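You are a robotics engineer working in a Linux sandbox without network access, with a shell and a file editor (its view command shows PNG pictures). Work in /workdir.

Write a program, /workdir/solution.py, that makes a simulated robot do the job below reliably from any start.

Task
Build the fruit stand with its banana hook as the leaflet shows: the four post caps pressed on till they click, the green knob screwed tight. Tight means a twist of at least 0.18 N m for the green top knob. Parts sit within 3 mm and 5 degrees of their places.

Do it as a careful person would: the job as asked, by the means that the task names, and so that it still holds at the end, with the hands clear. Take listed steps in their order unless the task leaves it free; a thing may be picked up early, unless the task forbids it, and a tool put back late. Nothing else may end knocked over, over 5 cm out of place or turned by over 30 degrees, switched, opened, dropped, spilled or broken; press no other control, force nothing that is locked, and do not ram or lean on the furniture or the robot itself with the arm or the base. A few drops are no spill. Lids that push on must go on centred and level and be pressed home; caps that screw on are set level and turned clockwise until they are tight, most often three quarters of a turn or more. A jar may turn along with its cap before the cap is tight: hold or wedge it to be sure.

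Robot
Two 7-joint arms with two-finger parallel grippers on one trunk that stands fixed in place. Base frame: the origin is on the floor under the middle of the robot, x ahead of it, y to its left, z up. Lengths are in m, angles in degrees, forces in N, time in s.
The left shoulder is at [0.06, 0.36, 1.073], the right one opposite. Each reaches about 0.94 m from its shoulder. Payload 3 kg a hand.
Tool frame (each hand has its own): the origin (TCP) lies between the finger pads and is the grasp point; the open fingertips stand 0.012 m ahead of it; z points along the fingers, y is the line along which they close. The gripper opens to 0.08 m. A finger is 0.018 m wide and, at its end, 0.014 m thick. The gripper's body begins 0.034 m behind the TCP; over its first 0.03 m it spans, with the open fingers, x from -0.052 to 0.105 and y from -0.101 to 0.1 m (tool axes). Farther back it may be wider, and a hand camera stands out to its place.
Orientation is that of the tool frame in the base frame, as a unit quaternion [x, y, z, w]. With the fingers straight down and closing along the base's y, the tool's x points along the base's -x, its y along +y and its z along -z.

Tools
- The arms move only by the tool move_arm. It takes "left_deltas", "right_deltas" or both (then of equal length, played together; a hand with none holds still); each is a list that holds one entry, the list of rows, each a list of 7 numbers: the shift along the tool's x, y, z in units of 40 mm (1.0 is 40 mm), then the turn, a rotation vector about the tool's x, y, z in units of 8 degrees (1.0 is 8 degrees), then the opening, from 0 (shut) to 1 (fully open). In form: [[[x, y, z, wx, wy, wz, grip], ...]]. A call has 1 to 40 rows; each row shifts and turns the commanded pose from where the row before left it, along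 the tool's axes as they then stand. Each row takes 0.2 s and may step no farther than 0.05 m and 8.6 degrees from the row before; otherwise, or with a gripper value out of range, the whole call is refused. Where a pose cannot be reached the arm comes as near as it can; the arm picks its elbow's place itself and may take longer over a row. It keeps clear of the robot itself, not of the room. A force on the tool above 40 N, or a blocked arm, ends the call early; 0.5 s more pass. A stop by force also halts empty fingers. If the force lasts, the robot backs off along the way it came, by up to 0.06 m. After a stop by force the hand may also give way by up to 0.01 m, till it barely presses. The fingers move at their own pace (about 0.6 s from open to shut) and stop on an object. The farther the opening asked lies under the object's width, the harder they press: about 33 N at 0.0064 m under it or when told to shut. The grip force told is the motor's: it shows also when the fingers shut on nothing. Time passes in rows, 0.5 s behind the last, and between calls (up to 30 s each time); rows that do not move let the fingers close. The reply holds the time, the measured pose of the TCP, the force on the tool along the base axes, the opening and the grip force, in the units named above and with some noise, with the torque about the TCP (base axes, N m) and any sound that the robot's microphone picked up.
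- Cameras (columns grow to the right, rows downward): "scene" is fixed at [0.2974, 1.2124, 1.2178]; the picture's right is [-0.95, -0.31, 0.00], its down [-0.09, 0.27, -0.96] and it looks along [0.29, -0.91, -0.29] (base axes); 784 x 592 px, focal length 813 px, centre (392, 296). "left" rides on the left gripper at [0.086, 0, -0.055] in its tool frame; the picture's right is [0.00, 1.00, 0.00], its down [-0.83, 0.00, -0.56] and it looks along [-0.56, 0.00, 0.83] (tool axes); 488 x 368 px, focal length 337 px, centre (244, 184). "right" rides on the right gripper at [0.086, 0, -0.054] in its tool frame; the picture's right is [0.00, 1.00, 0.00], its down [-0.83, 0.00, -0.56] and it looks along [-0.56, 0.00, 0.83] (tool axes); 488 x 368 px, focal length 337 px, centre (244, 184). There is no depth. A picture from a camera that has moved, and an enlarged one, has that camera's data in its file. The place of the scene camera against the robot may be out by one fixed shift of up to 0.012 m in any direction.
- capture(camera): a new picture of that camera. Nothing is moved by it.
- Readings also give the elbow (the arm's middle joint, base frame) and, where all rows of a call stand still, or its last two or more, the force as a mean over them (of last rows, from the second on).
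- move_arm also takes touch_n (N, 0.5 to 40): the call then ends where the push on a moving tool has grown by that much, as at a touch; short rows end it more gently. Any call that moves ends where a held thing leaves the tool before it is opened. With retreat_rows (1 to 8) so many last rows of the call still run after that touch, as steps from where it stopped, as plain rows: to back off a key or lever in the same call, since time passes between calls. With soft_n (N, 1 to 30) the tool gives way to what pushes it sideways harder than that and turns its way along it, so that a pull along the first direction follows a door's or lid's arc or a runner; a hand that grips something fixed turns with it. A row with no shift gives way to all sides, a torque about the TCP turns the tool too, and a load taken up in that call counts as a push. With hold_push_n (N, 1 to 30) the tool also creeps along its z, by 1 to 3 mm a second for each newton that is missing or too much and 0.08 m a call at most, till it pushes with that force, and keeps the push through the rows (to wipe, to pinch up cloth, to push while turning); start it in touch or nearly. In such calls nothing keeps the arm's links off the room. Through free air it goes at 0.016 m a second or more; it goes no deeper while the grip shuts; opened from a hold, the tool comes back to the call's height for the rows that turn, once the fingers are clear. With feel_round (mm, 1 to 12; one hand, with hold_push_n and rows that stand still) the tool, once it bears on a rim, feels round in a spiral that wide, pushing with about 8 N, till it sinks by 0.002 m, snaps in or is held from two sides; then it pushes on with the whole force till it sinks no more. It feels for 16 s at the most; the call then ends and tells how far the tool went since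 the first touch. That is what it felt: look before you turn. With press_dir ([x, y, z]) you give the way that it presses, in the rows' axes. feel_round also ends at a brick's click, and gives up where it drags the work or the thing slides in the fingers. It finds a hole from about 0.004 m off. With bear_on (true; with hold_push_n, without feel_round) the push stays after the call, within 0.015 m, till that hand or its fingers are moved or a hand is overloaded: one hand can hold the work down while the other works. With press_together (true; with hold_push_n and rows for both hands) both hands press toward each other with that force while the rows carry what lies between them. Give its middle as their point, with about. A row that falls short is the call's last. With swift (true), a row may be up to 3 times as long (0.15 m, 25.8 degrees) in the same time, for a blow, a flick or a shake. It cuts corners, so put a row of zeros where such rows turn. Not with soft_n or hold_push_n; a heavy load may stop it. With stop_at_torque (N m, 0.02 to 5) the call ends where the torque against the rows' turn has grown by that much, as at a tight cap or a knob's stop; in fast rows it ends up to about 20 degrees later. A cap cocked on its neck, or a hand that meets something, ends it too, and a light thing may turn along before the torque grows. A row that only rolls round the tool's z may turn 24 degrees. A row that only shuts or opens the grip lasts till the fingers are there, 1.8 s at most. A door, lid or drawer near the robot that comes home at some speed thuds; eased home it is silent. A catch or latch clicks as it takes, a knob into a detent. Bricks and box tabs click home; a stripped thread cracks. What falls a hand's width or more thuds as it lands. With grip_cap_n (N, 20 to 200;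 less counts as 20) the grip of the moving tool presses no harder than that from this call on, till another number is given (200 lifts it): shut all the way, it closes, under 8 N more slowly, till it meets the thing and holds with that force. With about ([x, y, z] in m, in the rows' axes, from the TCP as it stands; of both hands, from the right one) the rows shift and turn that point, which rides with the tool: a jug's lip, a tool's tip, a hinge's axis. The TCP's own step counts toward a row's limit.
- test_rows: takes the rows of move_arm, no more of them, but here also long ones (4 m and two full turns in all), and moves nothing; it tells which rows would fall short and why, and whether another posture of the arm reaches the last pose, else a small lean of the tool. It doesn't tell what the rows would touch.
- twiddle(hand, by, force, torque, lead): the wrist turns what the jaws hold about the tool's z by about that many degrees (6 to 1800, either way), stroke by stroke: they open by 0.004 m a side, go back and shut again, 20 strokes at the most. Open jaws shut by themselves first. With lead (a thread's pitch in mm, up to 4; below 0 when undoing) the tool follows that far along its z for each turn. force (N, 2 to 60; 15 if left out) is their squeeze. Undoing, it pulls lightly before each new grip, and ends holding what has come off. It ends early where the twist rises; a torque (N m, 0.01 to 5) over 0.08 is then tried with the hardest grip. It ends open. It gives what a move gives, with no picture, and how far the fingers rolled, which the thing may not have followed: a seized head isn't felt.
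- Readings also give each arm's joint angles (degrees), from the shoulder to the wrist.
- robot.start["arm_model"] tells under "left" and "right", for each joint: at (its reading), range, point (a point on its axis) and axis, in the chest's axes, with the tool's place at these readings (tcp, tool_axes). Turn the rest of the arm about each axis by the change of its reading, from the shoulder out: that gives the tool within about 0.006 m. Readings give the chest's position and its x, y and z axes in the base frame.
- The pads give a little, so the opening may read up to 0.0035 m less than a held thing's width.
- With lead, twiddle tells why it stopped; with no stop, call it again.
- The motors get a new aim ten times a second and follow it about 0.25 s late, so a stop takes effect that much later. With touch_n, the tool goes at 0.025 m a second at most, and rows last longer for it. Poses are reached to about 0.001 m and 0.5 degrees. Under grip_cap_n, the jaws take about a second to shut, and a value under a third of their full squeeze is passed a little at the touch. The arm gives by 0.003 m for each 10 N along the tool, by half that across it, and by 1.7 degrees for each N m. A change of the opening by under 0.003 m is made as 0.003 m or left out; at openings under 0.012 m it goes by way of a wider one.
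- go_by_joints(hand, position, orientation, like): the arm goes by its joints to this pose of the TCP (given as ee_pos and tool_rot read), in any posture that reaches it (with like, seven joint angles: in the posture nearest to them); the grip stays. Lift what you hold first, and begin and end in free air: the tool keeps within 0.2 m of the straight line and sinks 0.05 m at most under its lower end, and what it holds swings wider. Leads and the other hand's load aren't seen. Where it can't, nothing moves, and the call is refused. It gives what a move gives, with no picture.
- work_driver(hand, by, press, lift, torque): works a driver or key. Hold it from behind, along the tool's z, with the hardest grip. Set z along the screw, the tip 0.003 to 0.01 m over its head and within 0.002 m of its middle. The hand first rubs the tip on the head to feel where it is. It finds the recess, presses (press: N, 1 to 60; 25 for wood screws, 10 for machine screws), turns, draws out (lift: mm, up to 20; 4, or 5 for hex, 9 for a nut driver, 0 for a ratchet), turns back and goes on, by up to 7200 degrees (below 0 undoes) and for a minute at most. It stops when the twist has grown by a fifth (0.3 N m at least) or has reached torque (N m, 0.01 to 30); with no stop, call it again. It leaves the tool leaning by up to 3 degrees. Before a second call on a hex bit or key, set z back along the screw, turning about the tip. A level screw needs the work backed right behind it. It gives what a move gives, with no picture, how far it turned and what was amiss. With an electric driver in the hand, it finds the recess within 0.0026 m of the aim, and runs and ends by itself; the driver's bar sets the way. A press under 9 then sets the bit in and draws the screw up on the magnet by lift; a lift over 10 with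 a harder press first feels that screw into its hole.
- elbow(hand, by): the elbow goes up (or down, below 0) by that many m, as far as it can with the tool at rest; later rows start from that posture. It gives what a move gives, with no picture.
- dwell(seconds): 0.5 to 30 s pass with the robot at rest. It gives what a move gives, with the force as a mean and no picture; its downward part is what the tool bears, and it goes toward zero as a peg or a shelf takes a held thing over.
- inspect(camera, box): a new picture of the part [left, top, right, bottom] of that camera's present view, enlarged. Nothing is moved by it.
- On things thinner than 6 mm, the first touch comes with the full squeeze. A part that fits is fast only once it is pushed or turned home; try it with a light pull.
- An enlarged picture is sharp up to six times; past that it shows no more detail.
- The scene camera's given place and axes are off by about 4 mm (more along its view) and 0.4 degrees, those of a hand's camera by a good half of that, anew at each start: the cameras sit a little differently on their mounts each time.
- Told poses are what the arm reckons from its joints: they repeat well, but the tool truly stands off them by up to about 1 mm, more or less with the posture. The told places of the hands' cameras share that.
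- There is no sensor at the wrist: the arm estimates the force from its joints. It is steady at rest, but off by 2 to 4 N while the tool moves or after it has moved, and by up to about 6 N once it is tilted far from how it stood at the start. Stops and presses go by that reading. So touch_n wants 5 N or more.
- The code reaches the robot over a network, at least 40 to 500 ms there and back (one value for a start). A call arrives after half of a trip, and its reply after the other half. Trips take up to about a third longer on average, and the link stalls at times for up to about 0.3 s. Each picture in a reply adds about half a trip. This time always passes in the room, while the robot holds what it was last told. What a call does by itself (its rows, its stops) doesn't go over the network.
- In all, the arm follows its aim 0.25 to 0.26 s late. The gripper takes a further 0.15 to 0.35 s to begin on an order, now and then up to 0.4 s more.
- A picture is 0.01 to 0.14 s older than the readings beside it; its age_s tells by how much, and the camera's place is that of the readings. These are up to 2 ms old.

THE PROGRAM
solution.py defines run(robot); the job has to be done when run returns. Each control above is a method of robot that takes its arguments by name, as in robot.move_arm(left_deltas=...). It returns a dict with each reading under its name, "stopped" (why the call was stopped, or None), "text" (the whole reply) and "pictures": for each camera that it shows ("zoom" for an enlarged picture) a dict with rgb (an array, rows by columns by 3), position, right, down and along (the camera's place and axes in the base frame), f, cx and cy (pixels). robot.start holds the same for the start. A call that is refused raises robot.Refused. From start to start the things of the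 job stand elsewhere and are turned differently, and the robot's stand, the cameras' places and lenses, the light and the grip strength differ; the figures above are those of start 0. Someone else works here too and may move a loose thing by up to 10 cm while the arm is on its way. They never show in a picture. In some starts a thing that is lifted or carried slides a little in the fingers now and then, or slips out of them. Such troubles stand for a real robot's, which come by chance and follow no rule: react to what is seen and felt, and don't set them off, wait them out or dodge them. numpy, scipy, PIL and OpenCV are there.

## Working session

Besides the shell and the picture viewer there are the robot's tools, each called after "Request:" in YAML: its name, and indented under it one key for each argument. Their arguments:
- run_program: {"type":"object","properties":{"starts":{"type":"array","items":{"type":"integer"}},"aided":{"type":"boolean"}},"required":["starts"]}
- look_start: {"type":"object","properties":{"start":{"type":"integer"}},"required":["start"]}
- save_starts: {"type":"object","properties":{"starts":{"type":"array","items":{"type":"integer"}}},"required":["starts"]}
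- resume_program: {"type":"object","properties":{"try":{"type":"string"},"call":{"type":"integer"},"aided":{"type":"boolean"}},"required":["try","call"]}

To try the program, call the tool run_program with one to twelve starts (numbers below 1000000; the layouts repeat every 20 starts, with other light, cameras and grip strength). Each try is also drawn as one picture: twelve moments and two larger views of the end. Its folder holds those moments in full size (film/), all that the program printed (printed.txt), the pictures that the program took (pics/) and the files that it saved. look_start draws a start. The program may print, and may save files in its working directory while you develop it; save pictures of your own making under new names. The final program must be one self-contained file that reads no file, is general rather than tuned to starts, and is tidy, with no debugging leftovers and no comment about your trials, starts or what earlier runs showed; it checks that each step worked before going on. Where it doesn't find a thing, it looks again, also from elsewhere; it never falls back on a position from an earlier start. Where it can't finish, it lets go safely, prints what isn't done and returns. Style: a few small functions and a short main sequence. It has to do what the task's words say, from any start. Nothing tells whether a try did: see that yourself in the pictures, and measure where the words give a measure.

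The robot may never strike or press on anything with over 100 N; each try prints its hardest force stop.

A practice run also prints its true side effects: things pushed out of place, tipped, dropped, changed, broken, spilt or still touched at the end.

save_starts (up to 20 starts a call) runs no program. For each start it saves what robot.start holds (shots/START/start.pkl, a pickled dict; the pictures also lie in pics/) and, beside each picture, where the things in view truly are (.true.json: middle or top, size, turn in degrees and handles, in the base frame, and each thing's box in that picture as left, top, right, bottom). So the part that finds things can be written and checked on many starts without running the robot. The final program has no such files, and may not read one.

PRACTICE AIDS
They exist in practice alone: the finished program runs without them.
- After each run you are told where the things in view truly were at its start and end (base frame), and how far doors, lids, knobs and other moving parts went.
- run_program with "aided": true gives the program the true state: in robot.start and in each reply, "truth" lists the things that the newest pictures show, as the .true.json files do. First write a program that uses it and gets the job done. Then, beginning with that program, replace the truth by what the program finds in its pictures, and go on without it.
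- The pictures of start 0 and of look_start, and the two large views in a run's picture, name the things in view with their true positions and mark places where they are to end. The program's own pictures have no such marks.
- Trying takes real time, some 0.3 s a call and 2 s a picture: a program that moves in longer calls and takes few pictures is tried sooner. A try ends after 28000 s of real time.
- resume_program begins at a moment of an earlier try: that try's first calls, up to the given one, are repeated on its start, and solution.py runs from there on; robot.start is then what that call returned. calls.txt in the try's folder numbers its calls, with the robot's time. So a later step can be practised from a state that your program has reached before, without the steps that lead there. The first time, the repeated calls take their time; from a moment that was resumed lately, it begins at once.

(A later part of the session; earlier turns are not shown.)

```bash
cd /workdir/dev; cat arm.py cell.py
```

```text
# ---------------------------------------------------------------- the arms

DOWN = pose(turn=(0, 180, 0))
REACH = 714.0


class Setback(Exception):
    """A step did not work, and may be tried again."""


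class Arm:
    def __init__(self, robot, side):
        self.robot, self.side, self.sign = robot, side, 1 if side == "left" else -1
        self.opening, self.held, self.in_hand, self.span = 80.0, None, None, 0.0
        self.read(robot.start)
        self.aim = self.T
        self.picture = robot.start["pictures"][side]
        self.mount = inv(self.T) @ camera_pose(self.picture)
        self.white = white_of(self.picture)

    def read(self, reply):
        self.reply = reply
        self.T = pose(1000 * np.asarray(reply[self.side + "_ee_pos"]))
        self.T[:3, :3] = Rotation.from_quat(reply[self.side + "_tool_rot"]).as_matrix()
        self.width = 1000 * reply[self.side + "_grip_width"]
        if self.held:
            self.held.T = self.T @ self.in_hand

    def hand(self, T=None, opening=None):
        return Thing(hand_shape(round(self.width if opening is None else opening)), self.T if T is None else T)

    def heading(self, T):
        """The tool's yaw, counted within the turn that this wrist can make."""
        return (yaw_of(T @ DOWN) + 70 * self.sign + 180) % 360 - 180 - 70 * self.sign

    def reaches(self, T):
        arm = apply(T, (0, 0, -207)) - (60, 360 * self.sign, 1073)
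        along = arm @ T[:3, 2]
        wrist = np.hypot(norm(arm - along * T[:3, 2]) - 88, along)
        return 290 < wrist < REACH and abs(self.heading(T) + 70 * self.sign) < 135

    def within_reach(self, T):
        """This pose, leaned toward the shoulder as far as the reach asks."""
        axis = unit(np.cross((0, 0, -1), T[:3, 3] - (60, 360 * self.sign, 1073)))
        leaned = (pose(T[:3, 3], turn=angle * axis) @ pose(-T[:3, 3]) @ T for angle in range(31))
        return next(filter(self.reaches, leaned), T)

    def blend(self, A, B, shift, turn):
        """The pose with these shares of the shift and of the turn from A to B."""
        yaws = self.heading(A), self.heading(B)
        a, b = (rotvec(pose(yaw=-yaw) @ T @ DOWN) for yaw, T in zip(yaws, (A, B)))
        return pose(A[:3, 3] + shift * (B - A)[:3, 3], yaws[0] + turn * (yaws[1] - yaws[0]), a + turn * (b - a)) @ DOWN

    def path(self, *corners, step=35.0):
        """Poses a row apart on the straight lines between these corners."""
        poses = []
        for A, B in zip(corners, corners[1:]):
            angle = abs(self.heading(B) - self.heading(A)) + np.degrees(norm(B[:3, 2] - A[:3, 2]))
            n = int(np.ceil(max(norm((B - A)[:3, 3]) / step, angle / 8) - 1e-3))
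            poses += [self.blend(A, B, k / n, k / n) for k in range(1, n + 1)]
        return poses

    def rows(self, poses):
        steps = [inv(A) @ B for A, B in zip([self.aim, *poses], poses)]
        return [[*map(float, D[:3, 3] / 40), *map(float, rotvec(D) / 8), float(self.opening / 80)] for D in steps]

    def arrive(self, reply, aim):
        """Take in a reply, and keep track of the commanded pose, from which the next rows count.

        Returns why the arm stopped early, or None."""
        self.read(reply)
        lag = inv(aim) @ self.T
        far = norm(lag[:3, 3]) > 3.5 or norm(rotvec(lag)) > 1.2
        share = 1 if reply["stopped"] or far else 0.2
        dbg('   lag', lag[:3, 3], rotvec(lag)) if norm(lag[:3, 3]) > 1.2 or norm(rotvec(lag)) > 0.6 else 0
        self.aim = aim @ pose(share * lag[:3, 3], turn=share * rotvec(lag))
        return reply["stopped"] or ("out of reach" if far and "out of reach" in reply["text"] else None)

    def follow(self, poses, **options):
        """Run through the poses, by as many rows as it takes; returns why the arm stopped early, or None."""
        while poses:
            poses = self.path(self.aim, poses[0], step=45)[:-1] + poses
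            some, poses = poses[:40], poses[40:]
            if stopped := self.arrive(self.robot.move_arm(**{self.side + "_deltas": [self.rows(some)]}, **options), some[-1]):
                return stopped

    def go(self, *goals, step=35.0, **options):
        return self.follow(self.path(self.aim, *goals, step=step) + [goals[-1]], **options)

    def raise_elbow(self):
        """Swing the elbow back up if it has drifted outward, where a wall may stand."""
        if self.sign * self.reply[self.side + "_elbow"][1] > 0.42:
            self.arrive(self.robot.elbow(hand=self.side, by=0.1), self.aim)

    def grip(self, opening):
        self.opening = min(opening, 80.0)
        self.follow([self.aim])

    @property
    def clicked(self):
        return "snap" in self.reply.get("heard", "")

    def holds(self, width):
        return self.opening < width and abs(self.width - width + 1) < 3.5

    def pinch(self, part, hold, width):
        """Shut the fingers on a part, with the tool at this pose in the part's frame."""
        self.grip(0)
        self.held, self.in_hand, self.span = part, inv(hold), width
        self.check_hold()

    def check_hold(self):
        if not self.holds(self.span):
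            raise Setback(f"the {self.held.kind.name} is not in the {self.side} hand")

    def twiddle(self, **options):
        self.read(self.robot.twiddle(hand=self.side, force=40, **options))
        self.aim, self.opening = self.T, self.width
        return self.reply["stopped"]

    def aimed(self, eye, target):
        """The tool's pose that puts its camera at the eye, looking at the target."""
        along = unit(np.subtract(target, eye))
        right = unit(np.cross((0, 0, 1), along))
        camera = pose(eye)
        camera[:3, :3] = np.transpose([right, np.cross(along, right), along])
        return camera @ inv(self.mount)


def move_both(arms, paths, **options):
    reply = arms[0].robot.move_arm(**{arm.side + "_deltas": [arm.rows(path)] for arm, path in zip(arms, paths)}, **options)
    return any([arm.arrive(reply, path[-1]) for arm, path in zip(arms, paths)])


# ---------------------------------------------------------------- the bench

class Bench:
    """The robot and all that it knows: the stand as far as it is built, and the loose parts."""

    def __init__(self, robot):
        self.robot = robot
        self.arms = Arm(robot, "left"), Arm(robot, "right")
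        self.stand, self.loose, self.lost, self.racks = [], [], [], []
        self.floor = None      # map of the bare bench's height
        self.in_work = None    # the part that was last reached for
        self.balked = []       # tool poses at which a grasp failed

    @property
    def base(self):
        return self.stand[0]

    @property
    def holder(self):
        return next((arm for arm in self.arms if arm.held), None)

    def other(self, arm):
        return self.arms[arm is self.arms[0]]

    def built(self, kind):
        return [thing for thing in self.stand if thing.kind is kind]

    def missing(self, kind):
        return kind.count - sum(thing.kind is kind for thing in self.stand + self.loose + self.lost)

    def obstacles(self, *excepted):
        return [thing for thing in self.stand + self.loose + self.racks if thing not in excepted]

    def look(self, arm, points=None):
        """A view from this arm's camera, enlarged round the points if there are any."""
        hands = [a.hand() for a in self.arms]
        view = View(arm.picture, arm.T @ arm.mount, arm.white, hands)
        size = np.array(view.image.shape[1::-1])
        uv = np.clip(view.project(points), 0, size) if points is not None else np.array([0 * size, size])
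        half = size * np.clip(np.max(np.ptp(uv, axis=0) / size), 0.2, 1) / 2
        middle = np.clip((uv.min(0) + uv.max(0)) / 2, half, size - half)
        if half[0] > 0.45 * size[0]:
            picture = self.robot.capture(camera=arm.side)["pictures"][arm.side]
        else:
            corners = [int(v) for v in (*(middle - half), *(middle + half))]
            picture = self.robot.inspect(camera=arm.side, box=corners)["pictures"]["zoom"]
        return View(picture, view.T, arm.white, hands)

    def route(self, arm, goal):
        """Poses that lead up and across to a place over the goal, clear of all that is known."""
        things = self.obstacles(arm.held) + [self.other(arm).hand()]

        def room(T):
            solids = [arm.hand(T)] + ([Thing(arm.held.shape, T @ arm.in_hand)] if arm.held else [])
            return min(clearance(solid, things) for solid in solids)

        options = []
        for rise, (first, last) in itertools.product((0, 25, 50, 80, 120, 170), ((0, 1), (0.5, 1), (0, 0.5))):
            height = max(arm.T[2, 3], goal[2, 3]) + rise
            A, B = (up(height - T[2, 3]) @ T for T in (arm.T, goal))
            way = [*map(arm.within_reach, [A, *arm.path(A, arm.blend(A, B, first, 0), arm.blend(A, B, last, 1), B)])]
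            options.append((min(map(room, way)), way))
            if options[-1][0] >= 22:
                break
        dbg('route', arm.side, goal[:3, 3], round(arm.heading(goal)), 'room', max(o[0] for o in options), len(options))
        way = max(options, key=lambda option: option[0])[1]
        return arm.path(arm.aim, way[0]) + way[:1] + arm.path(*way)

    def travel(self, arm, goal):
        arm.raise_elbow()
        stopped = arm.follow(self.route(arm, goal)) or arm.go(goal)
        if stopped:
            raise Setback(f"the {arm.side} arm stopped on its way: {stopped}")

    def stand_by(self, arm, target=(650, 0, 800)):
        """Bring this arm aside, with its camera on the work."""
        goal = arm.aimed((620, 400 * arm.sign, 1080), target)
        if norm((goal - arm.T)[:3, 3]) > 10 or norm(rotvec(inv(goal) @ arm.T)) > 4:
            self.travel(arm, goal)

    def tour(self, shift):
        """Views of the whole bench, three from each free hand."""
        views = {arm: [] for arm in self.arms if not arm.held}
        for arm, own in views.items():
            self.stand_by(self.other(arm))
            for eye, target in (((490, 300), (740, 300)), ((780, 490), (780, 240)), ((550, 170), (720, 0))):
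                eye, target = (np.multiply(point, (1, arm.sign)) - (shift, 0) for point in (eye, target))
                self.travel(arm, arm.within_reach(arm.aimed((*eye, 1120 + shift), (*target, MAT))))
                own.append(self.look(arm))
        self.stand_by(arm)
        return views

    def calibrate(self, views, things):
        """Correct the cameras' mounts, so that all views agree on where the things are."""
        before = {arm: own[0].T for arm, own in views.items()}
        for reach in (4, 2):
            freedoms = [freedom(own, 3, 0.3) for own in views.values()]
            freedoms += [freedom([thing], (3, 3, 0), (0, 0, 2)) for thing in things]
            fit(sum(views.values(), []), things, freedoms, reach=reach)
        for arm, own in views.items():
            arm.mount = arm.mount @ inv(before[arm]) @ own[0].T

    def survey(self):
        """Find the stand and all parts that are not built in yet."""
        for shift in (0, 30):
            views = self.tour(shift)
            every = sum(views.values(), [])
            if not self.stand:
                self.floor = floor_map(every)
            if self.find_stand(every):
                if self.holder:
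                    return
                self.follow_loose(every)
                self.find_loose(views)
                if not any(map(self.missing, PARTS)):
                    return
        if not self.stand:
            raise Setback("the base is not to be seen")

    def find_stand(self, views):
        matches = [refit(views, BASE, base.T, self.obstacles(base)) for base in self.stand[:1]]
        bases = [match.thing for match in matches if match.share > 0.5] or find(views, BASE, 1, [], self.floor)
        if bases:
            self.stand = self.stand or bases
            self.move_stand(bases[0].T)
        return bool(bases)

    def find_loose(self, views):
        """Find the parts not seen so far, as they are laid out; the first ones also calibrate the cameras."""
        first = not self.racks
        for attempt in range(3):
            if first:
                self.calibrate(views, self.stand + self.loose)
            if attempt and not any(map(self.missing, PARTS)):
                break
            for kind in filter(self.missing, PARTS):
                self.loose += find(sum(views.values(), []), kind, self.missing(kind), self.obstacles(), self.floor)
            dbg('survey', self.base.T[:3, 3], 'missing', [k.name for k in PARTS if self.missing(k)])
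        if len(self.stand) == 1:
            self.racks = [Thing(RACKS[part.kind], part.T) for part in self.loose if part.kind in RACKS]

    def follow_loose(self, views):
        """See that the loose parts lie where they lay, and track down the others."""
        for part in list(self.loose):
            seen, share, _ = refit(views, part.kind, part.T, self.obstacles(part))
            if part is self.in_work or share < 0.5:
                dbg('lost', part.kind.name, part.middle, round(share, 2), part is self.in_work)
                self.loose.remove(part)
                self.lost.append(part)
            else:
                part.T = seen.T
        for part in list(self.lost):
            if self.track_down(part, views):
                self.lost.remove(part)
                self.loose.append(part)

    def circle(self, part):
        """Close views from three sides of where a part is thought to be."""
        part = rested(part, relief(self.floor, self.obstacles(part)))
        place = np.maximum(part.middle, (TABLE_EDGE, -480, TABLE))
        arm, views = self.arms[int(place[1] < 0)], []
        self.stand_by(self.other(arm))
        for yaw in (20, -70, -160):
            goals = (arm.within_reach(up(height) @ pose(place, yaw * arm.sign) @ DOWN) for height in itertools.count(110, 30))
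            self.travel(arm, next(T for T in goals if clearance(arm.hand(T, 80), [part, *self.obstacles()]) > 25))
            views.append(self.look(arm))
        return views

    def track_down(self, part, views):
        """Find a part that may lie anyhow, first in these views and then from close by; returns whether it is found."""
        known, guess = self.obstacles(part), part
        if views:
            seen, share, _ = search(views, part.kind, part.middle, known, self.floor)
            dbg('search', part.kind.name, 'near', part.middle.round(), '->', seen.middle, seen.T[:3, 0], seen.T[:3, 2], round(share, 2))
            guess = seen if share > 0.4 else part
        for _ in range(3):
            views = self.circle(guess) + views
            seen, share, _ = search(views, part.kind, guess.middle, known, self.floor)
            dbg('search close', part.kind.name, 'near', guess.middle.round(), '->', seen.middle, seen.T[:3, 0], seen.T[:3, 2], round(share, 2))
            if share > 0.5 and norm((seen.middle - guess.middle)[:2]) < 70:
                part.T = seen.T
                return True
            if share <= 0.5 and guess is part:
                break
            guess = seen if share > 0.5 else part
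        return False

    def move_stand(self, T):
        motion = T @ inv(self.base.T)
        for thing in self.stand:
            thing.T = motion @ thing.T
```

```bash
cd /workdir/dev; sed -n 1,290p steps.py
```

```text
# ---------------------------------------------------------------- taking a part

CANTS = [pose(turn=(angle, 0, 0)) for angle in sorted(range(-12, 13), key=abs)]


@dataclass
class Seat:
    """Where a part belongs, how far it travels in its guide to get there, and what fastens it."""
    kind: Kind
    pose: Callable
    depth: float
    fasten: Callable


class Grasp(NamedTuple):
    cost: float
    arm: Arm
    part: Thing
    hold: np.ndarray           # the tool in the part's frame
    width: float
    cant: np.ndarray = pose()  # a small sideways lean while taking it, for reach


def drawback(bench, arm, T, opening, lift, *excepted):
    """What speaks against working with the tool at this pose; infinite where it can't be done."""
    hand = arm.hand(T, opening)
    if not (arm.reaches(T) and arm.reaches(up(lift) @ T)) or headroom(hand, bench.floor) < 0.5:
        return np.inf
    room = clearance(hand, bench.obstacles(*excepted), 12)
    balks = sum(norm((T - other)[:3, 3]) < 8 for other in bench.balked)
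    cost = (12 - room) ** 2 / 8 + 25 * max(0.5 - room, 0) + ((arm.heading(T) + 70 * arm.sign) / 80) ** 2 + 30 * balks
    return cost if room > -1.2 else np.inf


def fit_for_seat(bench, arm, seat, hold):
    """The cost of building a part in with this hold, and the turn of the part that goes with it."""
    ahead, _, below = apply(inv(hold), corners_of(seat.kind.body)[1::2]).T
    cost = 25 * any(86 - ahead < 0.17 * (below + 55))   # the hand's camera would miss the near end
    spare = [part for part in bench.loose if part.kind is seat.kind]
    turns = seat.kind.turns if hold[2, 2] < -0.96 else ()
    poses = {turn: seat.pose() @ pose(yaw=turn) @ hold for turn in turns}
    return min(((cost + drawback(bench, arm, T, seat.kind.width + 5, seat.depth + 4, *spare), turn)
                for turn, T in poses.items()), default=(np.inf, 0))


@functools.cache
def holds_on(kind):
    """Poses of the tool on an upright part, each with a cost, the best first."""
    choices = itertools.product(enumerate(kind.grip_x), enumerate(kind.grip_z), (0,) if 180 in kind.turns else (0, 180), kind.leans)
    holds = [(i + 3 * k + abs(angle) / 4 + yaw / 18, pose((x, 0, z + abs(angle) / 8), yaw) @ DOWN @ lean(angle))
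             for (i, x), (k, z), yaw, angle in choices]
    return sorted(holds, key=lambda pair: pair[0])


def plan_grasp(bench, seat, parts):
    """The arm, the upright part and the grasp that leave most room, both where it lies and in its seat; or None."""
    kind, best, least = seat.kind, None, 130.0
    for arm, (cost, hold) in itertools.product(bench.arms, holds_on(kind)):
        if cost < least:
            cost += fit_for_seat(bench, arm, seat, hold)[0]
        for part, turn in itertools.product(parts, kind.turns):
            if cost < least and part.T[2, 2] > 0.9:
                T = part.T @ pose(yaw=turn) @ hold
                cant = next((C for C in CANTS if arm.reaches(T @ C) and arm.reaches(up(45) @ T @ C)), CANTS[0])
                total = cost + 4 * norm(rotvec(cant)) + norm(part.T[:2, 3] - (0, 300 * arm.sign)) / 100
                if total < least:
                    total += drawback(bench, arm, T @ cant, kind.width + 8, 45, part)
                if total < least:
                    best, least = Grasp(total, arm, part, pose(yaw=turn) @ hold, kind.width, cant), total
    return best


def look_over(bench, arm, part):
    """Measure a loose part again from close above it."""
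    seen, share, _ = refit([bench.look(arm)], part.kind, part.T, bench.obstacles(part), spread=0.5)
    dbg('look_over', part.kind.name, (inv(part.T) @ seen.T)[:3, 3], rotvec(inv(part.T) @ seen.T), round(share, 2))
    if share < 0.55:
        raise Setback(f"the {part.kind.name} is not where it was")
    return seen.T


def take(bench, grasp):
    """Pick a part up and lift it; returns the arm."""
    _, arm, part, hold, width, cant = grasp
    dbg('plan', part.kind.name, arm.side, part.T[:3, 3], 'hold', hold[:3, 3], hold[:3, 2], 'cant', rotvec(cant)[0], 'head', arm.heading(part.T @ hold).round(), 'cost', round(grasp.cost, 1))
    bench.in_work, arm.opening = part, 80.0
    bench.travel(arm, arm.within_reach(up(60) @ part.T @ hold @ cant @ up(-40)))
    part.T = look_over(bench, arm, part)
    goal = part.T @ hold @ cant
    arm.go(goal @ up(-40), step=15, touch_n=10)
    look_over(bench, arm, part)
    arm.grip(width + 2 * np.clip(clearance(arm.hand(goal, width), bench.obstacles(part)) - 3, 4, 10))
    bench.balked.append(goal)
    if arm.go(goal, step=5, touch_n=10):
        raise Setback(f"the fingers met something over the {part.kind.name}")
    arm.pinch(part, hold, width)
    bench.balked.pop()
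    arm.go(up(45) @ arm.aim, step=8)
    arm.check_hold()
    return arm


def let_go(bench, arm):
    part, arm.held = arm.held, None
    arm.grip(arm.span + 2 * np.clip(clearance(arm.hand(), bench.obstacles(part)) - 2, 2.5, 8))
    arm.go(arm.aim @ up(-35), step=8)
    arm.opening = 80.0
    arm.go(arm.within_reach(up(60) @ arm.aim))


# ---------------------------------------------------------------- setting a part right that lies badly

@functools.cache
def any_holds(kind, leans):
    """Grasps on all sides of a part: cost, the side's frame, the tool's pose and the width, the best first."""
    holds, part = [], Thing(kind.shape, pose())
    choices = itertools.product(kind.sides, range(-96, 97, 12), enumerate((2, 5, 7, 9.2, 11)), leans)
    for (side, size), x, (k, back), angle in choices:
        if abs(x) <= size[0] / 2 - 7 - 4 * kind.axial and size[1] < 72 and back < size[2] + 2:
            z = 0 if kind.turns == ROUND else max(size[2] / 2 - 10, 0)
            hold = side @ pose((x, 0, z)) @ DOWN @ lean(angle) @ up(-back)
            cost = np.degrees(np.arccos(np.clip(-hold[2, 2], -1, 1))) if kind.axial else abs(x + 36) / 4 + abs(angle) / 2
            if not kind.axial or clearance(Thing(hand_shape(round(size[1] + 8)), hold), [part], 4) > 3:
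                holds.append((cost + 2 * k, side, hold, size[1]))
    return sorted(holds, key=lambda option: option[0])


def plan_any_grasp(bench, part, T, leans=None):
    """The best way to get hold of a part at this pose, however it lies; or None."""
    best, least = None, 260.0
    leans = leans or ((0, 25, -25, 45, -45) if part.kind.axial else (0, 15, -15, 30, -30))
    for (cost, side, hold, width), arm in itertools.product(any_holds(part.kind, leans), bench.arms):
        if cost < least and (T @ side)[2, 2] > 0.7:
            cost += 20 * abs((T @ hold)[2, 1]) + norm(T[:2, 3] - (0, 300 * arm.sign)) / 100
            cost += drawback(bench, arm, T @ hold, width + 8, 45, part)
            if cost < least:
                best, least = Grasp(cost, arm, part, hold, width), cost
    return best


def plan_hand_over(bench, giver, seat):
    """The other hand's grasp on the held part, a quarter roll nearer to its top; or None."""
    part, taker, grasps = giver.held, bench.other(giver), []
    first = inv(giver.in_hand)
    for cost, side, hold, width in any_holds(part.kind, (0,)):
        if abs(hold[:3, 1] @ first[:3, 1]) < 0.1 and -hold[2, 2] > -first[2, 2] + 0.5:
            if clearance(taker.hand(hold, min(width + 20, 80)), [giver.hand(first)], 10) > 6:
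                grasps.append(Grasp(cost + min(fit_for_seat(bench, taker, seat, hold)[0], 60), taker, part, hold, width))
    return min(grasps, key=lambda grasp: grasp.cost, default=None)


def meeting(bench, giver, grasp):
    """The pose of the held part at which both hands, leaning toward each other, can hold it."""
    holds = {giver: inv(giver.in_hand), grasp.arm: grasp.hold}
    first, second = holds.values()
    across, upward = unit(second[:3, 2] - first[:3, 2]) * giver.sign, -unit(second[:3, 2] + first[:3, 2])
    turn = pose()
    turn[:3, :3] = np.cross(across, upward), across, upward
    things = bench.obstacles(grasp.part)
    for z in range(900, 1100, 20):
        T = pose((620, 0, z)) @ turn @ pose(-(first + second)[:3, 3] / 2)
        solids = [Thing(grasp.part.shape, T), *(arm.hand(T @ hold) for arm, hold in holds.items())]
        if min(clearance(solid, things) for solid in solids) > 25:
            return T
    raise Setback("there is no room to hand over")


def hand_over(bench, giver, grasp):
    """Pass the held part to the other hand; returns that arm."""
    _, taker, part, hold, width, _ = grasp
    dbg('hand_over', part.kind.name, giver.side, 'hold', hold[:3, 3], hold[:3, 2], 'from', inv(giver.in_hand)[:3, 3], round(grasp.cost, 1))
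    bench.travel(giver, meeting(bench, giver, grasp) @ inv(giver.in_hand))
    taker.opening = 80.0
    bench.travel(taker, part.T @ hold @ up(-70))
    giver.check_hold()
    for reach in (8, 3):
        free = freedom([part], (3, 1.5, 3), (1, 3, 1), giver.T)
        match, = fit([bench.look(taker), bench.look(giver)], [part], [free], [], reach)
    dbg('  seen', (giver.in_hand @ inv(part.T) @ giver.T)[:3, 3], rotvec(giver.in_hand @ inv(part.T) @ giver.T), round(match.share, 2))
    goal, taker.opening = part.T @ hold, min(width + 20, 80)
    if taker.go(goal @ up(-30), step=10, touch_n=10) or taker.go(goal, step=5, touch_n=10):
        raise Setback(f"the {taker.side} hand met something on its way to the {part.kind.name}")
    taker.pinch(part, hold, width)
    giver.held = None
    giver.grip(giver.span + 20)
    giver.go(giver.aim @ up(-70), step=10)
    giver.opening = 80.0
    bench.stand_by(giver)
    return taker


def put_down(bench, arm):
    """Lay the held part on a free patch of a mat, as nearly upright as the grasp allows."""
    part, hold, places = arm.held, inv(arm.in_hand), []
    free = CELL * cv2.distanceTransform(np.uint8(relief(bench.floor, bench.obstacles(part)) <= MAT), cv2.DIST_L2, 3)
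    sides = [(side, size) for side, size in part.kind.sides if side[:3, 2] @ hold[:3, 2] < -0.68]
    for (side, size), yaw in itertools.product(sides, ROUND):
        T = pose((0, 0, MAT + size[2] / 2), yaw) @ inv(side)
        for spot in GRID[::6, ::6][bench.floor[::6, ::6] == MAT]:
            under = cells(apply(T, part.shape.points[::4])[:, :2] + spot)
            if np.mean(bench.floor[under] == MAT) > 0.95 and free[under].min() > 12 and spot[1] * arm.sign > 0:
                cost = 60 * (1 - T[2, 2]) + 15 * T[0, 2] + 1.5 * max(35 - free[under].min(), 0) + norm(spot - (640, 300 * arm.sign)) / 20
                places.append((cost, pose((*spot, 0)) @ T))
    best, least = None, np.inf
    for cost, T in sorted(places, key=lambda pair: pair[0]):
        if cost < least and (cost := cost + drawback(bench, arm, T @ hold, arm.span + 8, 45, part)) < least:
            best, least = T, cost
    if best is None:
        raise Setback(f"there is no room to put the {part.kind.name} down")
    dbg('put_down', part.kind.name, arm.side, best[:3, 3], best[:3, 0], best[:3, 2], round(least, 1))
    bench.travel(arm, up(25) @ best @ hold)
    arm.check_hold()
    arm.go(up(-1.5) @ best @ hold, step=3, touch_n=6)
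    let_go(bench, arm)
    part.T = best


def plan_drag(bench, part):
    """The shift that brings a part to where it can be gripped; or None."""
    heights, options = relief(bench.floor, bench.obstacles(part)), []
    for yaw in range(0, 360, 45):
        way = (level(upper_side(part)) @ pose(yaw=yaw))[:3, 0]
        for length in range(5, 125, 5):
            moved = Thing(part.shape, pose(length * way) @ part.T, part.kind)
            if headroom(moved, heights) < min(headroom(part, heights), 0) - 2.5 or moved.middle[0] < TABLE_EDGE + 30:
                break
            if length in (15, 30, 55, 85, 120) and (grasp := plan_any_grasp(bench, part, moved.T, (0,))):
                options.append((grasp.cost + length / 4, length * way))
    return min(options, key=lambda pair: pair[0], default=(0, None))[1]


def drag(bench, part):
    """Move a part that the fingers can't get round, with the fingertips pressed on its top."""
    shift = plan_drag(bench, part)
    if shift is None:
        raise Setback(f"the {part.kind.name} can't be got at")
    side, size = max(((part.T @ S, size) for S, size in part.kind.sides), key=lambda pair: pair[0][2, 2])
    options = []
    for arm, x, yaw in itertools.product(bench.arms, (0, 0.2, -0.2, 0.35, -0.35), QUARTERS):
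        T = arm.within_reach(level(side @ pose((x * size[0], 0, size[2] / 2))) @ pose(yaw=yaw) @ DOWN) @ up(-14)
        cost = sum(drawback(bench, arm, pose(k * shift) @ T, 0, 0, part) for k in (0, 0.5, 1))
        options.append((cost + 60 * abs(x) + 200 * (1 + T[2, 2]), arm, T))
    cost, arm, T = min(options, key=lambda option: option[0])
    dbg('drag', part.kind.name, arm.side, part.middle, 'by', shift, 'at', T[:3, 3], T[:3, 2], round(cost, 1))
    if cost == np.inf:
        raise Setback(f"the {part.kind.name} can't be got at")
    bench.in_work = part
    bench.stand_by(bench.other(arm))
    bench.travel(arm, arm.within_reach(up(30) @ T))
    arm.grip(0)
    arm.go(up(-8) @ T, step=4, touch_n=6)
    arm.go(up(-2.5) @ arm.aim, step=2)
    arm.go(pose(shift) @ arm.aim, step=4, touch_n=25)
    arm.go(arm.within_reach(up(50) @ arm.aim), step=10)
    arm.opening, part.T = 80.0, pose(shift) @ part.T
    if not bench.track_down(part, []):
        raise Setback(f"the {part.kind.name} is not where it was")


def fetch(bench, seat):
    """Get a part into a hand, so held that it can be built in; returns the arm. Parts that lie astray come first."""
    for _ in range(6):
        parts = [part for part in bench.loose if part.kind is seat.kind]
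        if not parts or any(part.kind is seat.kind for part in bench.lost):
            raise Setback(f"a {seat.kind.name} is not to be found")
        parts = [part for part in parts if part.T[2, 2] < 0.995 or part.T[2, 3] > MAT + 3] or parts
        if grasp := plan_grasp(bench, seat, parts):
            bench.stand_by(bench.other(grasp.arm), seat.pose()[:3, 3])
            return take(bench, grasp)
        grasps = list(filter(None, (plan_any_grasp(bench, part, part.T) for part in parts)))
        if not grasps:
            drag(bench, parts[0])
            continue
        grasp = min(grasps, key=lambda grasp: grasp.cost)
        bench.stand_by(bench.other(grasp.arm))
        arm = take(bench, grasp)
        while not seat.kind.axial and (grasp := plan_hand_over(bench, arm, seat)):
            arm = hand_over(bench, arm, grasp)
        if not seat.kind.axial and fit_for_seat(bench, arm, seat, inv(arm.in_hand))[0] < 25:
            return arm
        put_down(bench, arm)
    raise Setback(f"the {seat.kind.name} can't be set right")


# ---------------------------------------------------------------- putting it in

def sits(part, seat):
    off = inv(seat.pose()) @ part.T
```

```bash
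cd /workdir/dev; sed -n 290,530p steps.py; cat main.py hooks.py fake.py
```

```text
    off = inv(seat.pose()) @ part.T
    turn = min(norm(rotvec(off @ pose(yaw=turn))) for turn in part.kind.turns)
    return norm(off[:2, 3]) < 5 and abs(off[2, 3]) < 2.5 and turn < 5


def offsets(shape, A, B):
    """How far the shape's corners at pose A stand off those at pose B: sideways, and in height."""
    apart = apply(A, shape.corners) - apply(B, shape.corners)
    return norm(apart[:, :2], axis=1).max(), abs(apart[:, 2]).max()


def fit_work(bench, arm, part, views, reach):
    """Fit the part, the stand and the cameras to the views; returns how well the part fits."""
    stand = [thing for thing in bench.stand if thing is not part]
    upper = [thing for thing in {*stand, part} if thing.kind in (MAST, HOOK_ARM, KNOB) and thing is not arm.held]
    socket = bench.base.T @ pose((SOCKET_X, 0, (PLATE + SOCKET_TOP) / 2))
    for reach in (10,) * bool(upper and not arm.held) + (reach, 2):
        if arm.held:
            own = freedom([part], (2, 0.1, 2), (0.5 * (part.kind is MAST), 1.5 * (part.kind.turns != ROUND), 0.2), arm.T)
        else:
            own = freedom([part], (min(reach, 3), min(reach, 3), 1), (0, 1, 1))
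        freedoms = [own, freedom(stand, (reach / 2, reach / 2, 0), (0, 0, reach / 4), bench.base.T),
                    freedom(views[:1], 0.7, 0.1), freedom(views[1:], 1.0, 0.15), freedom(upper, 0.3, (1.5, 1.5, 0.15), socket),
                    *(freedom([thing], thing.kind.play[:3], thing.kind.play[3:]) for thing in stand if any(thing.kind.play))]
        own, base, *_ = fit(views, [part, *stand], freedoms, bench.obstacles(part, *stand), reach)
    dbg('   base share', round(base.share, 2)) if base.share < 0.7 else 0
    if base.share < 0.25:
        raise Setback("the stand is not where it was")
    return own.share


def find_in_hand(bench, arm, views, share):
    """Catch up with a part that has slid or turned between the fingers; returns whether it has."""
    part, tries = arm.held, []
    for sink, angle in itertools.product((0, 7), (0,) if part.kind.turns == ROUND else (0, 4, -4, 8, -8, 13, -13)):
        guess = Thing(part.shape, arm.T @ pose((0, 0, sink)) @ lean(angle) @ arm.in_hand, part.kind)
        for reach in (6, 3):
            free = freedom([guess], (4, 0.1, 4), (0, 3 * (part.kind.turns != ROUND), 0.2), arm.T)
            match, = fit(views, [guess], [free], bench.obstacles(part), reach)
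        tries.append((match.share, guess.T))
    best, T = max(tries, key=lambda pair: pair[0])
    dbg('in_hand', (inv(part.T) @ T)[:3, 3], rotvec(inv(part.T) @ T), round(share, 2), round(best, 2))
    if best > max(share + 0.2, 0.6):
        part.T = T
    return part.T is T


def measure(bench, arm, part, reach, jolted=False):
    """Look at the part and the stand with both hands; returns how well the part fits."""
    around = apply(part.T, part.shape.corners)
    around = np.vstack([around + (25, 25, 10), around - (25, 25, 30)])
    views = [bench.look(arm), bench.look(bench.other(arm), around)]
    before = part.T, bench.base.T  # dbg(
    share = fit_work(bench, arm, part, views, reach)
    if arm.held and (jolted or share < 0.55) and find_in_hand(bench, arm, views, share):
        share = fit_work(bench, arm, part, views, 2.5)
    dbg('measure', part.kind.name, 'part', (inv(before[0]) @ part.T)[:3, 3], rotvec(inv(before[0]) @ part.T), 'base', (inv(before[1]) @ bench.base.T)[:3, 3], rotvec(inv(before[1]) @ bench.base.T)[2:], 'share', round(share, 2), 'cam', (inv(arm.T) @ views[0].T - arm.mount)[:3, 3])
    if arm.held:
        arm.in_hand = inv(arm.T) @ part.T
        arm.mount = pose((0, 0.7 * (inv(arm.T) @ views[0].T - arm.mount)[1, 3], 0)) @ arm.mount
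    return share


def over(arm, seat, height):
    """The tool's pose that puts the held part at this height over its seat."""
    return up(height) @ seat.pose() @ inv(arm.in_hand)


def above(part, seat):
    return (part.T - seat.pose())[2, 3]


def line_up(bench, arm, seat):
    """Bring the held part straight over its guide, by sight."""
    part = arm.held
    for _ in range(4):
        arm.go(over(arm, seat, seat.depth + 4), step=4)
        arm.check_hold()
        measure(bench, arm, part, 2.5)
        dbg('  lined', (inv(seat.pose()) @ part.T)[:3, 3], rotvec(inv(seat.pose()) @ part.T), 'aim', round(offsets(part.shape, arm.aim @ arm.in_hand, seat.pose())[0], 2))
        if offsets(part.shape, arm.aim @ arm.in_hand, seat.pose())[0] < 0.8:
            return


def set_in(bench, arm, seat):
    """Lower the held part into its guide till it rests; after a miss, keep away from the end that caught, and circle."""
    part, entry, aside = arm.held, max(seat.depth - 8, -0.5), np.zeros(3)
    for circle in (0, 0.7, 1.2):
        line_up(bench, arm, seat)
        heights = np.linspace(seat.depth + 2, entry, 19 if circle else 7)
        way = [pose(aside + (circle * np.cos(k), circle * np.sin(k), 0)) @ over(arm, seat, z) for k, z in enumerate(heights)]
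        measure(bench, arm, part, 2.5, jolted=arm.follow(way + [pose(aside) @ over(arm, seat, entry)], touch_n=10))
        dbg('entered', part.kind.name, offsets(part.shape, part.T, up(entry) @ seat.pose()), arm.reply['stopped'])
        if offsets(part.shape, part.T, up(entry) @ seat.pose())[1] < 2.2:
            arm.go(pose(aside) @ over(arm, seat, -1), step=4, touch_n=10)
            dbg('set_in', part.kind.name, 'above', round(above(part, seat), 2), arm.reply['stopped'])
            if above(part, seat) < 2:
                return
        aside = -np.clip(50 * part.T[2, 0], -1, 1) * seat.pose()[:3, 0]
        arm.go(up(seat.depth + 9 - above(part, seat)) @ arm.aim, step=5)
    raise Setback(f"the {part.kind.name} does not go in")


def press_on(bench, arm, seat):
    """Set the held cap on its peg and press it till it clicks."""
    part = arm.held
    for _ in range(3):
        line_up(bench, arm, seat)
        arm.go(over(arm, seat, -1), step=1, touch_n=14)
        dbg('press_on touch', round(above(part, seat), 2), arm.reply['stopped'])
        for _ in range(5):
            if arm.clicked or above(part, seat) > 3:
                break
            arm.go(up(-2) @ arm.aim, step=1)
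            dbg('press_on more', round(above(part, seat), 2), arm.reply[arm.side + '_wrist_force'], arm.clicked)
        if arm.clicked:
            arm.go(over(arm, seat, -1), step=2)
            return
        arm.go(over(arm, seat, seat.depth + 4), step=5)
    raise Setback(f"the {part.kind.name} does not click on")


def screw_on(bench, arm, seat):
    """Set the held knob on the stud and turn it till it is down and tight."""
    part = arm.held
    line_up(bench, arm, seat)
    arm.go(over(arm, seat, 0), step=1, touch_n=6)
    dbg('screw_on touch', round(above(part, seat), 2), arm.reply['stopped'])
    if above(part, seat) > seat.depth - 2:
        raise Setback("the knob does not go over the stud")
    for torque in (0.3, 0.3, 0.3, 0.3, 0.3, 0.24):
        stopped = arm.twiddle(by=1080, torque=torque, lead=1.0)
        dbg('twiddle', round(above(part, seat), 2), arm.reply['fingers rolled'], arm.reply['strokes'], stopped, arm.reply.get('heard'))
        if stopped and "torque asked" in stopped and above(part, seat) < 3:
            return
    raise Setback("the knob does not come tight")


def free_hands(bench):
    """Open and raise the hands that carry nothing."""
    for arm in bench.arms:
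        if arm.held and not arm.holds(arm.span):
            arm.held = None
        if not arm.held and arm.opening < 80:
            arm.grip(max(arm.width + 6, arm.opening))
            arm.go(arm.within_reach(arm.aim @ up(-50)), step=10)
            arm.opening = 80.0


def insist(step):
    """Make a step look at everything anew and try again after a setback."""
    def tries(bench, goal):
        for left in reversed(range(4)):
            try:
                return step(bench, goal)
            except Setback as setback:
                dbg('SETBACK', setback)
                if not left:
                    raise
                print(f"{str(setback)[:90]}: trying again")
                free_hands(bench)
                bench.survey()
    return tries


@insist
def build_in(bench, seat):
    """Take a part, bring it over its seat, fasten it there and see that it sits."""
    if bench.holder and fit_for_seat(bench, bench.holder, seat, inv(bench.holder.in_hand))[0] == np.inf:
        put_down(bench, bench.holder)
    arm = bench.holder or fetch(bench, seat)
    part = arm.held
    arm.in_hand = arm.in_hand @ pose(yaw=-fit_for_seat(bench, arm, seat, inv(arm.in_hand))[1])
    bench.stand_by(bench.other(arm), seat.pose()[:3, 3])
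    bench.travel(arm, arm.within_reach(over(arm, seat, seat.depth + 25)))
    arm.check_hold()
    measure(bench, arm, part, 4)
    seat.fasten(bench, arm, seat)
    let_go(bench, arm)
    share = measure(bench, arm, part, 3)
    dbg('placed', part.kind.name, (inv(seat.pose()) @ part.T)[:3, 3], rotvec(inv(seat.pose()) @ part.T))
    if seat.fasten is set_in and not (share > 0.45 and sits(part, seat)):
        raise Setback(f"the {part.kind.name} does not sit right")
    part.T = seat.pose()
    bench.loose.remove(part)
    bench.stand.append(part)


# ---------------------------------------------------------------- moving the stand

def take_posts(bench, arms):
    """Grip the near posts, or the caps on them."""
    height, width = (POST_TOP + CAP.grip_z[0], CAP.width) if bench.built(CAP) else (POST_TOP - 14, 26)
    holds = [pose((-85.3, 112.4 * arm.sign, height), -90 * arm.sign) @ DOWN for arm in arms]
    for arm, hold in zip(arms, holds):
        arm.opening = 80.0
        bench.travel(arm, up(110) @ bench.base.T @ hold)
    for rise, step in ((45, 15), (0, 5)):
        see_stand(bench, arms)
        for arm, hold in zip(arms, holds):
            arm.opening = width + 24
            if arm.go(up(rise) @ bench.base.T @ hold, step=step, touch_n=10):
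                raise Setback("the fingers met something over a post")
    for arm in arms:
        arm.opening = 0.0
    move_both(arms, [[arm.aim] for arm in arms])
    if not all(arm.holds(width) for arm in arms):
        raise Setback("the posts are not in the hands")


def leave_posts(bench, arms):
    for arm in arms:
        arm.opening = arm.width + 24
    move_both(arms, [[arm.aim] for arm in arms])
    for arm in arms:
        arm.go(up(40) @ arm.aim, step=10)
        arm.opening = 80.0
        arm.go(up(70) @ arm.aim)
    see_stand(bench, arms)


@insist
def slide(bench, goal):
    """Slide the stand over the table to this pose, with both hands."""
    take_posts(bench, bench.arms)
    start, motion = bench.base.T, inv(bench.base.T) @ goal
    shares = np.linspace(0, 1, int(norm(motion[:3, 3]) / 6 + abs(yaw_of(motion))) + 2)[1:]
    way = [start @ pose(k * motion[:3, 3], k * yaw_of(motion)) @ inv(start) for k in shares]
    move_both(bench.arms, [[step @ arm.aim for step in way] for arm in bench.arms])
    bench.move_stand(goal)
    leave_posts(bench, bench.arms)


def see_stand(bench, arms):
    views = [bench.look(arm) for arm in arms]
    seen, share, _ = refit(views, BASE, bench.base.T, bench.obstacles(bench.base), spread=0.7)
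    dbg('see_stand', seen.T[:3, 3], yaw_of(seen.T).round(2), (inv(bench.base.T) @ seen.T)[:3, 3], round(share, 2))
    if share < 0.4:
        raise Setback("the stand is not where it was")
    bench.move_stand(seen.T)


def on(thing, at, yaw=0):
    """A pose on a thing, which follows the thing."""
    return lambda: thing.T @ pose(at, yaw)


def in_notches(bench, x):
    """The pose of a slat, which follows both bearers."""
    def place():
        left, right = ((inv(bench.base.T) @ bearer.T)[0, 3] for bearer in bench.built(BEARER))
        return bench.base.T @ pose((x + (left + right) / 2, 0, 28), 90 - np.degrees((left - right) / np.ptp(GROOVE_Y)))
    return place


def run(robot):
    bench = Bench(robot)
    survey(bench)
    base, home = bench.base, bench.base.T
    slide(bench, pose((680, 15, TABLE)))
    for y in GROOVE_Y:
        build_in(bench, Seat(BEARER, on(base, (0, y, 14)), 6, set_in))
    slide(bench, pose((621, 0, TABLE)))
    for x in NOTCH_X:
        build_in(bench, Seat(SLAT, in_notches(bench, x), 7, set_in))
    for y in (112.4, -112.4):
        build_in(bench, Seat(END_BOARD, on(base, (0, y, PLATE)), POST_TOP - PLATE, set_in))
    for z, x in itertools.product((PLATE, PLATE + 34), (85.3, -85.3)):
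        build_in(bench, Seat(LONG_BOARD, on(base, (x, 0, z), 90), POST_TOP - z, set_in))
    for x, y in POSTS:
        build_in(bench, Seat(CAP, on(base, (x, y, POST_TOP)), 8, press_on))
    build_in(bench, Seat(MAST, on(base, (SOCKET_X, 0, PLATE)), SOCKET_TOP - PLATE, set_in))
    mast, = bench.built(MAST)
    build_in(bench, Seat(HOOK_ARM, on(mast, (0, 0, 220), 180), 19.5, set_in))
    build_in(bench, Seat(KNOB, on(mast, (0, 0, 240)), 11, screw_on))
    slide(bench, home)
    for arm in bench.arms:
        bench.stand_by(arm)


def survey(bench):
    bench.survey()


# ---- development hooks
import pickle as _pk, time as _tm
np.set_printoptions(precision=2, suppress=True, linewidth=200)
_LOG = []
_fit = fit
_SAVE = [True]
def _name(t): return t.kind.name if t.kind else 'hand'
def fit(views, things, freedoms, others=(), reach=4.0):
    before = [t.T for t in things]
    r = _fit(views, things, freedoms, others, reach)
    if _SAVE[0]:
        _LOG.append(dict(views=[(v.id, v.T) for v in views], things=[(_name(t), t.T, b, r[t]) for t, b in zip(things, before)],
                         others=[(_name(t), t.T) for t in others if t not in things], call=_CALLS[0]))
    return r
def _quiet(f):
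    def g(*a, **k):
        was, _SAVE[0] = _SAVE[0], False
        try: return f(*a, **k)
        finally: _SAVE[0] = was
    return g
find, find_in_hand = _quiet(find), _quiet(find_in_hand)
_VIEWS = []
_CALLS = [0]
_look = Bench.look
def _look2(self, arm, points=None):
    v = _look(self, arm, points)
    v.id = len(_VIEWS)
    _VIEWS.append(dict(call=_CALLS[0], side=arm.side, T=v.T, f=v.f, centre=v.centre, white=v.white, hands=[(a.T, a.width) for a in self.arms]))
    return v
Bench.look = _look2
class _Spy:
    def __init__(s, robot): s.r = robot; s.start = robot.start; s.Refused = robot.Refused; s.out = open('trace.txt', 'w')
    def __getattr__(s, name):
        def call(**k):
            _CALLS[0] += 1
            r = getattr(s.r, name)(**k)
            if name not in ('capture', 'inspect'):
                side = 'left' if 'left_deltas' in k or k.get('hand') == 'left' else 'right'
                extra = [l for l in r['text'].split('\n') if not l.startswith(('t:', 'left_', 'right_', 'chest', 'left joints', 'right joints'))]
                print(_CALLS[0], name, side, {a: (len(b[0]) if 'deltas' in a else b) for a, b in k.items()}, r.get(side + '_ee_pos'), 'F', r.get(side + '_wrist_force'), 'w', r.get(side + '_grip_width'), 'E', r.get(side + '_elbow'), 'J', r.get(side + '_joint angles'), r['stopped'] or '', *extra, file=s.out, flush=True)
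            return r
        return call
_SPY = []
def dbg(*a): print('#', _CALLS[0], *a, file=_SPY[0].out, flush=True)
_STEP = [0]
_DEPTH = [0]
_KINDS = {k.name: k for k in (BASE, *PARTS)}
_STATES = {}
def _step(f):
    def g(bench, *a, **k):
        if _DEPTH[0]: return f(bench, *a, **k)
        _STEP[0] += 1
        if _STEP[0] == 1 and _FROM:
            st = _OLD[1][_FROM[1]]
            bench.stand, bench.loose = ([Thing(_KINDS[n].shape, T, _KINDS[n]) for n, T in st[key]] for key in ('stand', 'loose'))
            for arm, (m, o) in zip(bench.arms, st['arms']): arm.mount, arm.opening = m, o
            for key, v in st['extra'].items(): setattr(bench, key, v)
        if _FROM and _STEP[0] < _FROM[1]: return
        if _STEP[0] in _SKIP: return
        _STATES[_STEP[0]] = dict(call=_CALLS[0], arms=[(a.mount, a.opening) for a in bench.arms], extra={k: v for k, v in vars(bench).items() if isinstance(v, (np.ndarray, float, int))},
                                 **{key: [(t.kind.name, t.T) for t in getattr(bench, key)] for key in ('stand', 'loose')})
        dbg('=== STEP', _STEP[0], getattr(getattr(a[0], 'kind', 0), 'name', '') if a else '', 'wall', round(_tm.time() - _T0))
        if _STEP[0] > _UNTIL: raise _Done()
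        _DEPTH[0] += 1
        try: return f(bench, *a, **k)
        except Setback as e:
            if any(arm.held for arm in bench.arms) or not a or not isinstance(a[0], Seat) or a[0].kind in (BEARER, MAST, HOOK_ARM): raise
            print('SKIPPED', a[0].kind.name, e); dbg('SKIPPED', e)
            for arm in bench.arms: arm.opening = 80.0; arm.go(arm.within_reach(up(50) @ arm.aim))
        finally: _DEPTH[0] -= 1; _dump()
    return g
class _Done(BaseException): pass
survey, slide, build_in = map(_step, (survey, slide, build_in))
_run = run
_T0 = _tm.time()
def _dump():
    _pk.dump((_VIEWS, _LOG), open('log.pkl', 'wb')); _pk.dump((_SPY[0].start, _STATES), open('state.pkl', 'wb'))
def run(robot):
    global _OLD
    spy = _Spy(robot); _SPY.append(spy)
    if _FROM:
        import glob
        _OLD = _pk.load(open(glob.glob(f'/workdir/runs/{_FROM[0]}*/state.pkl')[0], 'rb'))
        spy.start = {**robot.start, 'pictures': _OLD[0]['pictures']}
        _CALLS[0] = _OLD[1][_FROM[1]]['call']
        now = spy.start; init = Arm.__init__
        def init2(self, r, side):
            r.start = _OLD[0]; init(self, r, side); self.read(now); self.aim = self.T
        Arm.__init__ = init2
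    try: _run(spy)
    except _Done: pass
    except Setback as e: print('FAILED', e); dbg('FAILED', e)
    finally: _dump()
"""kinematic stand-in for the robot: checks plans, routes and reach on the saved layouts"""
import sys
from lib import *
import lib
NAMES={'bamboo base with posts':BASE,'long dark board':LONG_BOARD,'floor slat':SLAT,'end board with hand slot':END_BOARD,'notched bearer':BEARER,'mast':MAST,'banana hook arm':HOOK_ARM,'green top knob':KNOB}
def layout(n):
    th={}
    for c in('scene','left','right'):
        for t in json.load(open(f'/workdir/shots/{n}/pics/000_{c}.true.json'))['things']: th[(t['name'],tuple(t['centre']))]=t
    out=[]
    for t in th.values():
        k=NAMES.get(t['name'])
        if not k: continue
        c=np.array(t['centre'])*1000; z=t['foot_top_z'][0]*1000
        yaw=t['yaw']+(0 if k in(LONG_BOARD,SLAT,END_BOARD) else 90); yaw=(yaw+90)%180-90
        T=pose((c[0],c[1],z),yaw)@pose({BASE:(-22.8,0,0),HOOK_ARM:(61,0,0)}.get(k,(0,0,0)),180*(k is HOOK_ARM))
        out.append(Thing(k.shape,T,k))
    h=[t for t in out if t.kind is HOOK_ARM]
    if h:
        for x in(-73,-8):
            for y in(-70,-135): out.append(Thing(CAP.shape,pose(apply(h[0].T,(-x,-y,0))),CAP))
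    return out
class Fake:
    def __init__(s,n):
        s.start=pickle.load(open(f'/workdir/shots/{n}/start.pkl','rb')); s.r=dict(s.start); s.r['stopped']=None; s.r['text']=''; s.calls=0; s.rowsn=0
    def elbow(s,**k): return dict(s.r)
    def move_arm(s,**k):
        s.calls+=1
        for arm in s.bench.arms:
            rows=k.get(arm.side+'_deltas')
            if rows:
                T=arm.T; bad=0; low=99
                for r in rows[0]:
                    assert norm(r[:3])*40<50 and norm(r[3:6])*8<8.6,r
                    T=T@pose(np.array(r[:3])*40,turn=np.array(r[3:6])*8); s.rowsn+=1
                    bad+=not arm.reaches(T)
                if bad: print('   UNREACHED rows',bad,arm.side,T[:3,3])
                s.r[arm.side+'_ee_pos']=T[:3,3]/1000; s.r[arm.side+'_tool_rot']=Rotation.from_matrix(T[:3,:3]).as_quat()
                s.r[arm.side+'_grip_width']=r[6]*.08 or s.w/1000
        return dict(s.r)
def go(n,verbose):
    G=vars(lib); exec(compile(open('/workdir/dev/main.py').read(),'main.py','exec'),G)
    f=Fake(n); L=layout(n); f.w=26
    def dbg(*a):
        if a[0]=='plan': f.w=KINDS[a[1]].width
        if a[0]=='plan' and (verbose or a[-1]>35): print(*a)
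        if a[0]=='route' and a[5]<22: print('  ',*a)
    def survey(b):
        f.bench=b; b.stand=[t for t in L if t.kind is BASE]; b.loose=[t for t in L if t.kind is not BASE]
        if any(map(b.missing,PARTS)): raise Setback('layout incomplete')
        b.home=b.base.T
        for a in b.arms: b.stand_by(a)
    G.update(dbg=dbg,survey=survey,look_over=lambda b,a,p:p.T,measure=lambda *a,**k:1,sits=lambda p,s:True,see_stand=lambda *a:None,print=lambda *a:None)
    if '_tp' not in G: G['_tp']=G['take_posts']
    def tp(b,arms): f.w=32 if b.built(CAP) else 26; G['_tp'](b,arms)
    G.update(take_posts=tp,press_on=set_in,screw_on=set_in)
    t=time.time()
    try: G['run'](f)
    except Setback as e: print('SETBACK',e)
    print(n,'calls',f.calls,'rows',f.rowsn,'cpu',round(time.time()-t))
for n in sys.argv[2:]: go(int(n),int(sys.argv[1]))
```

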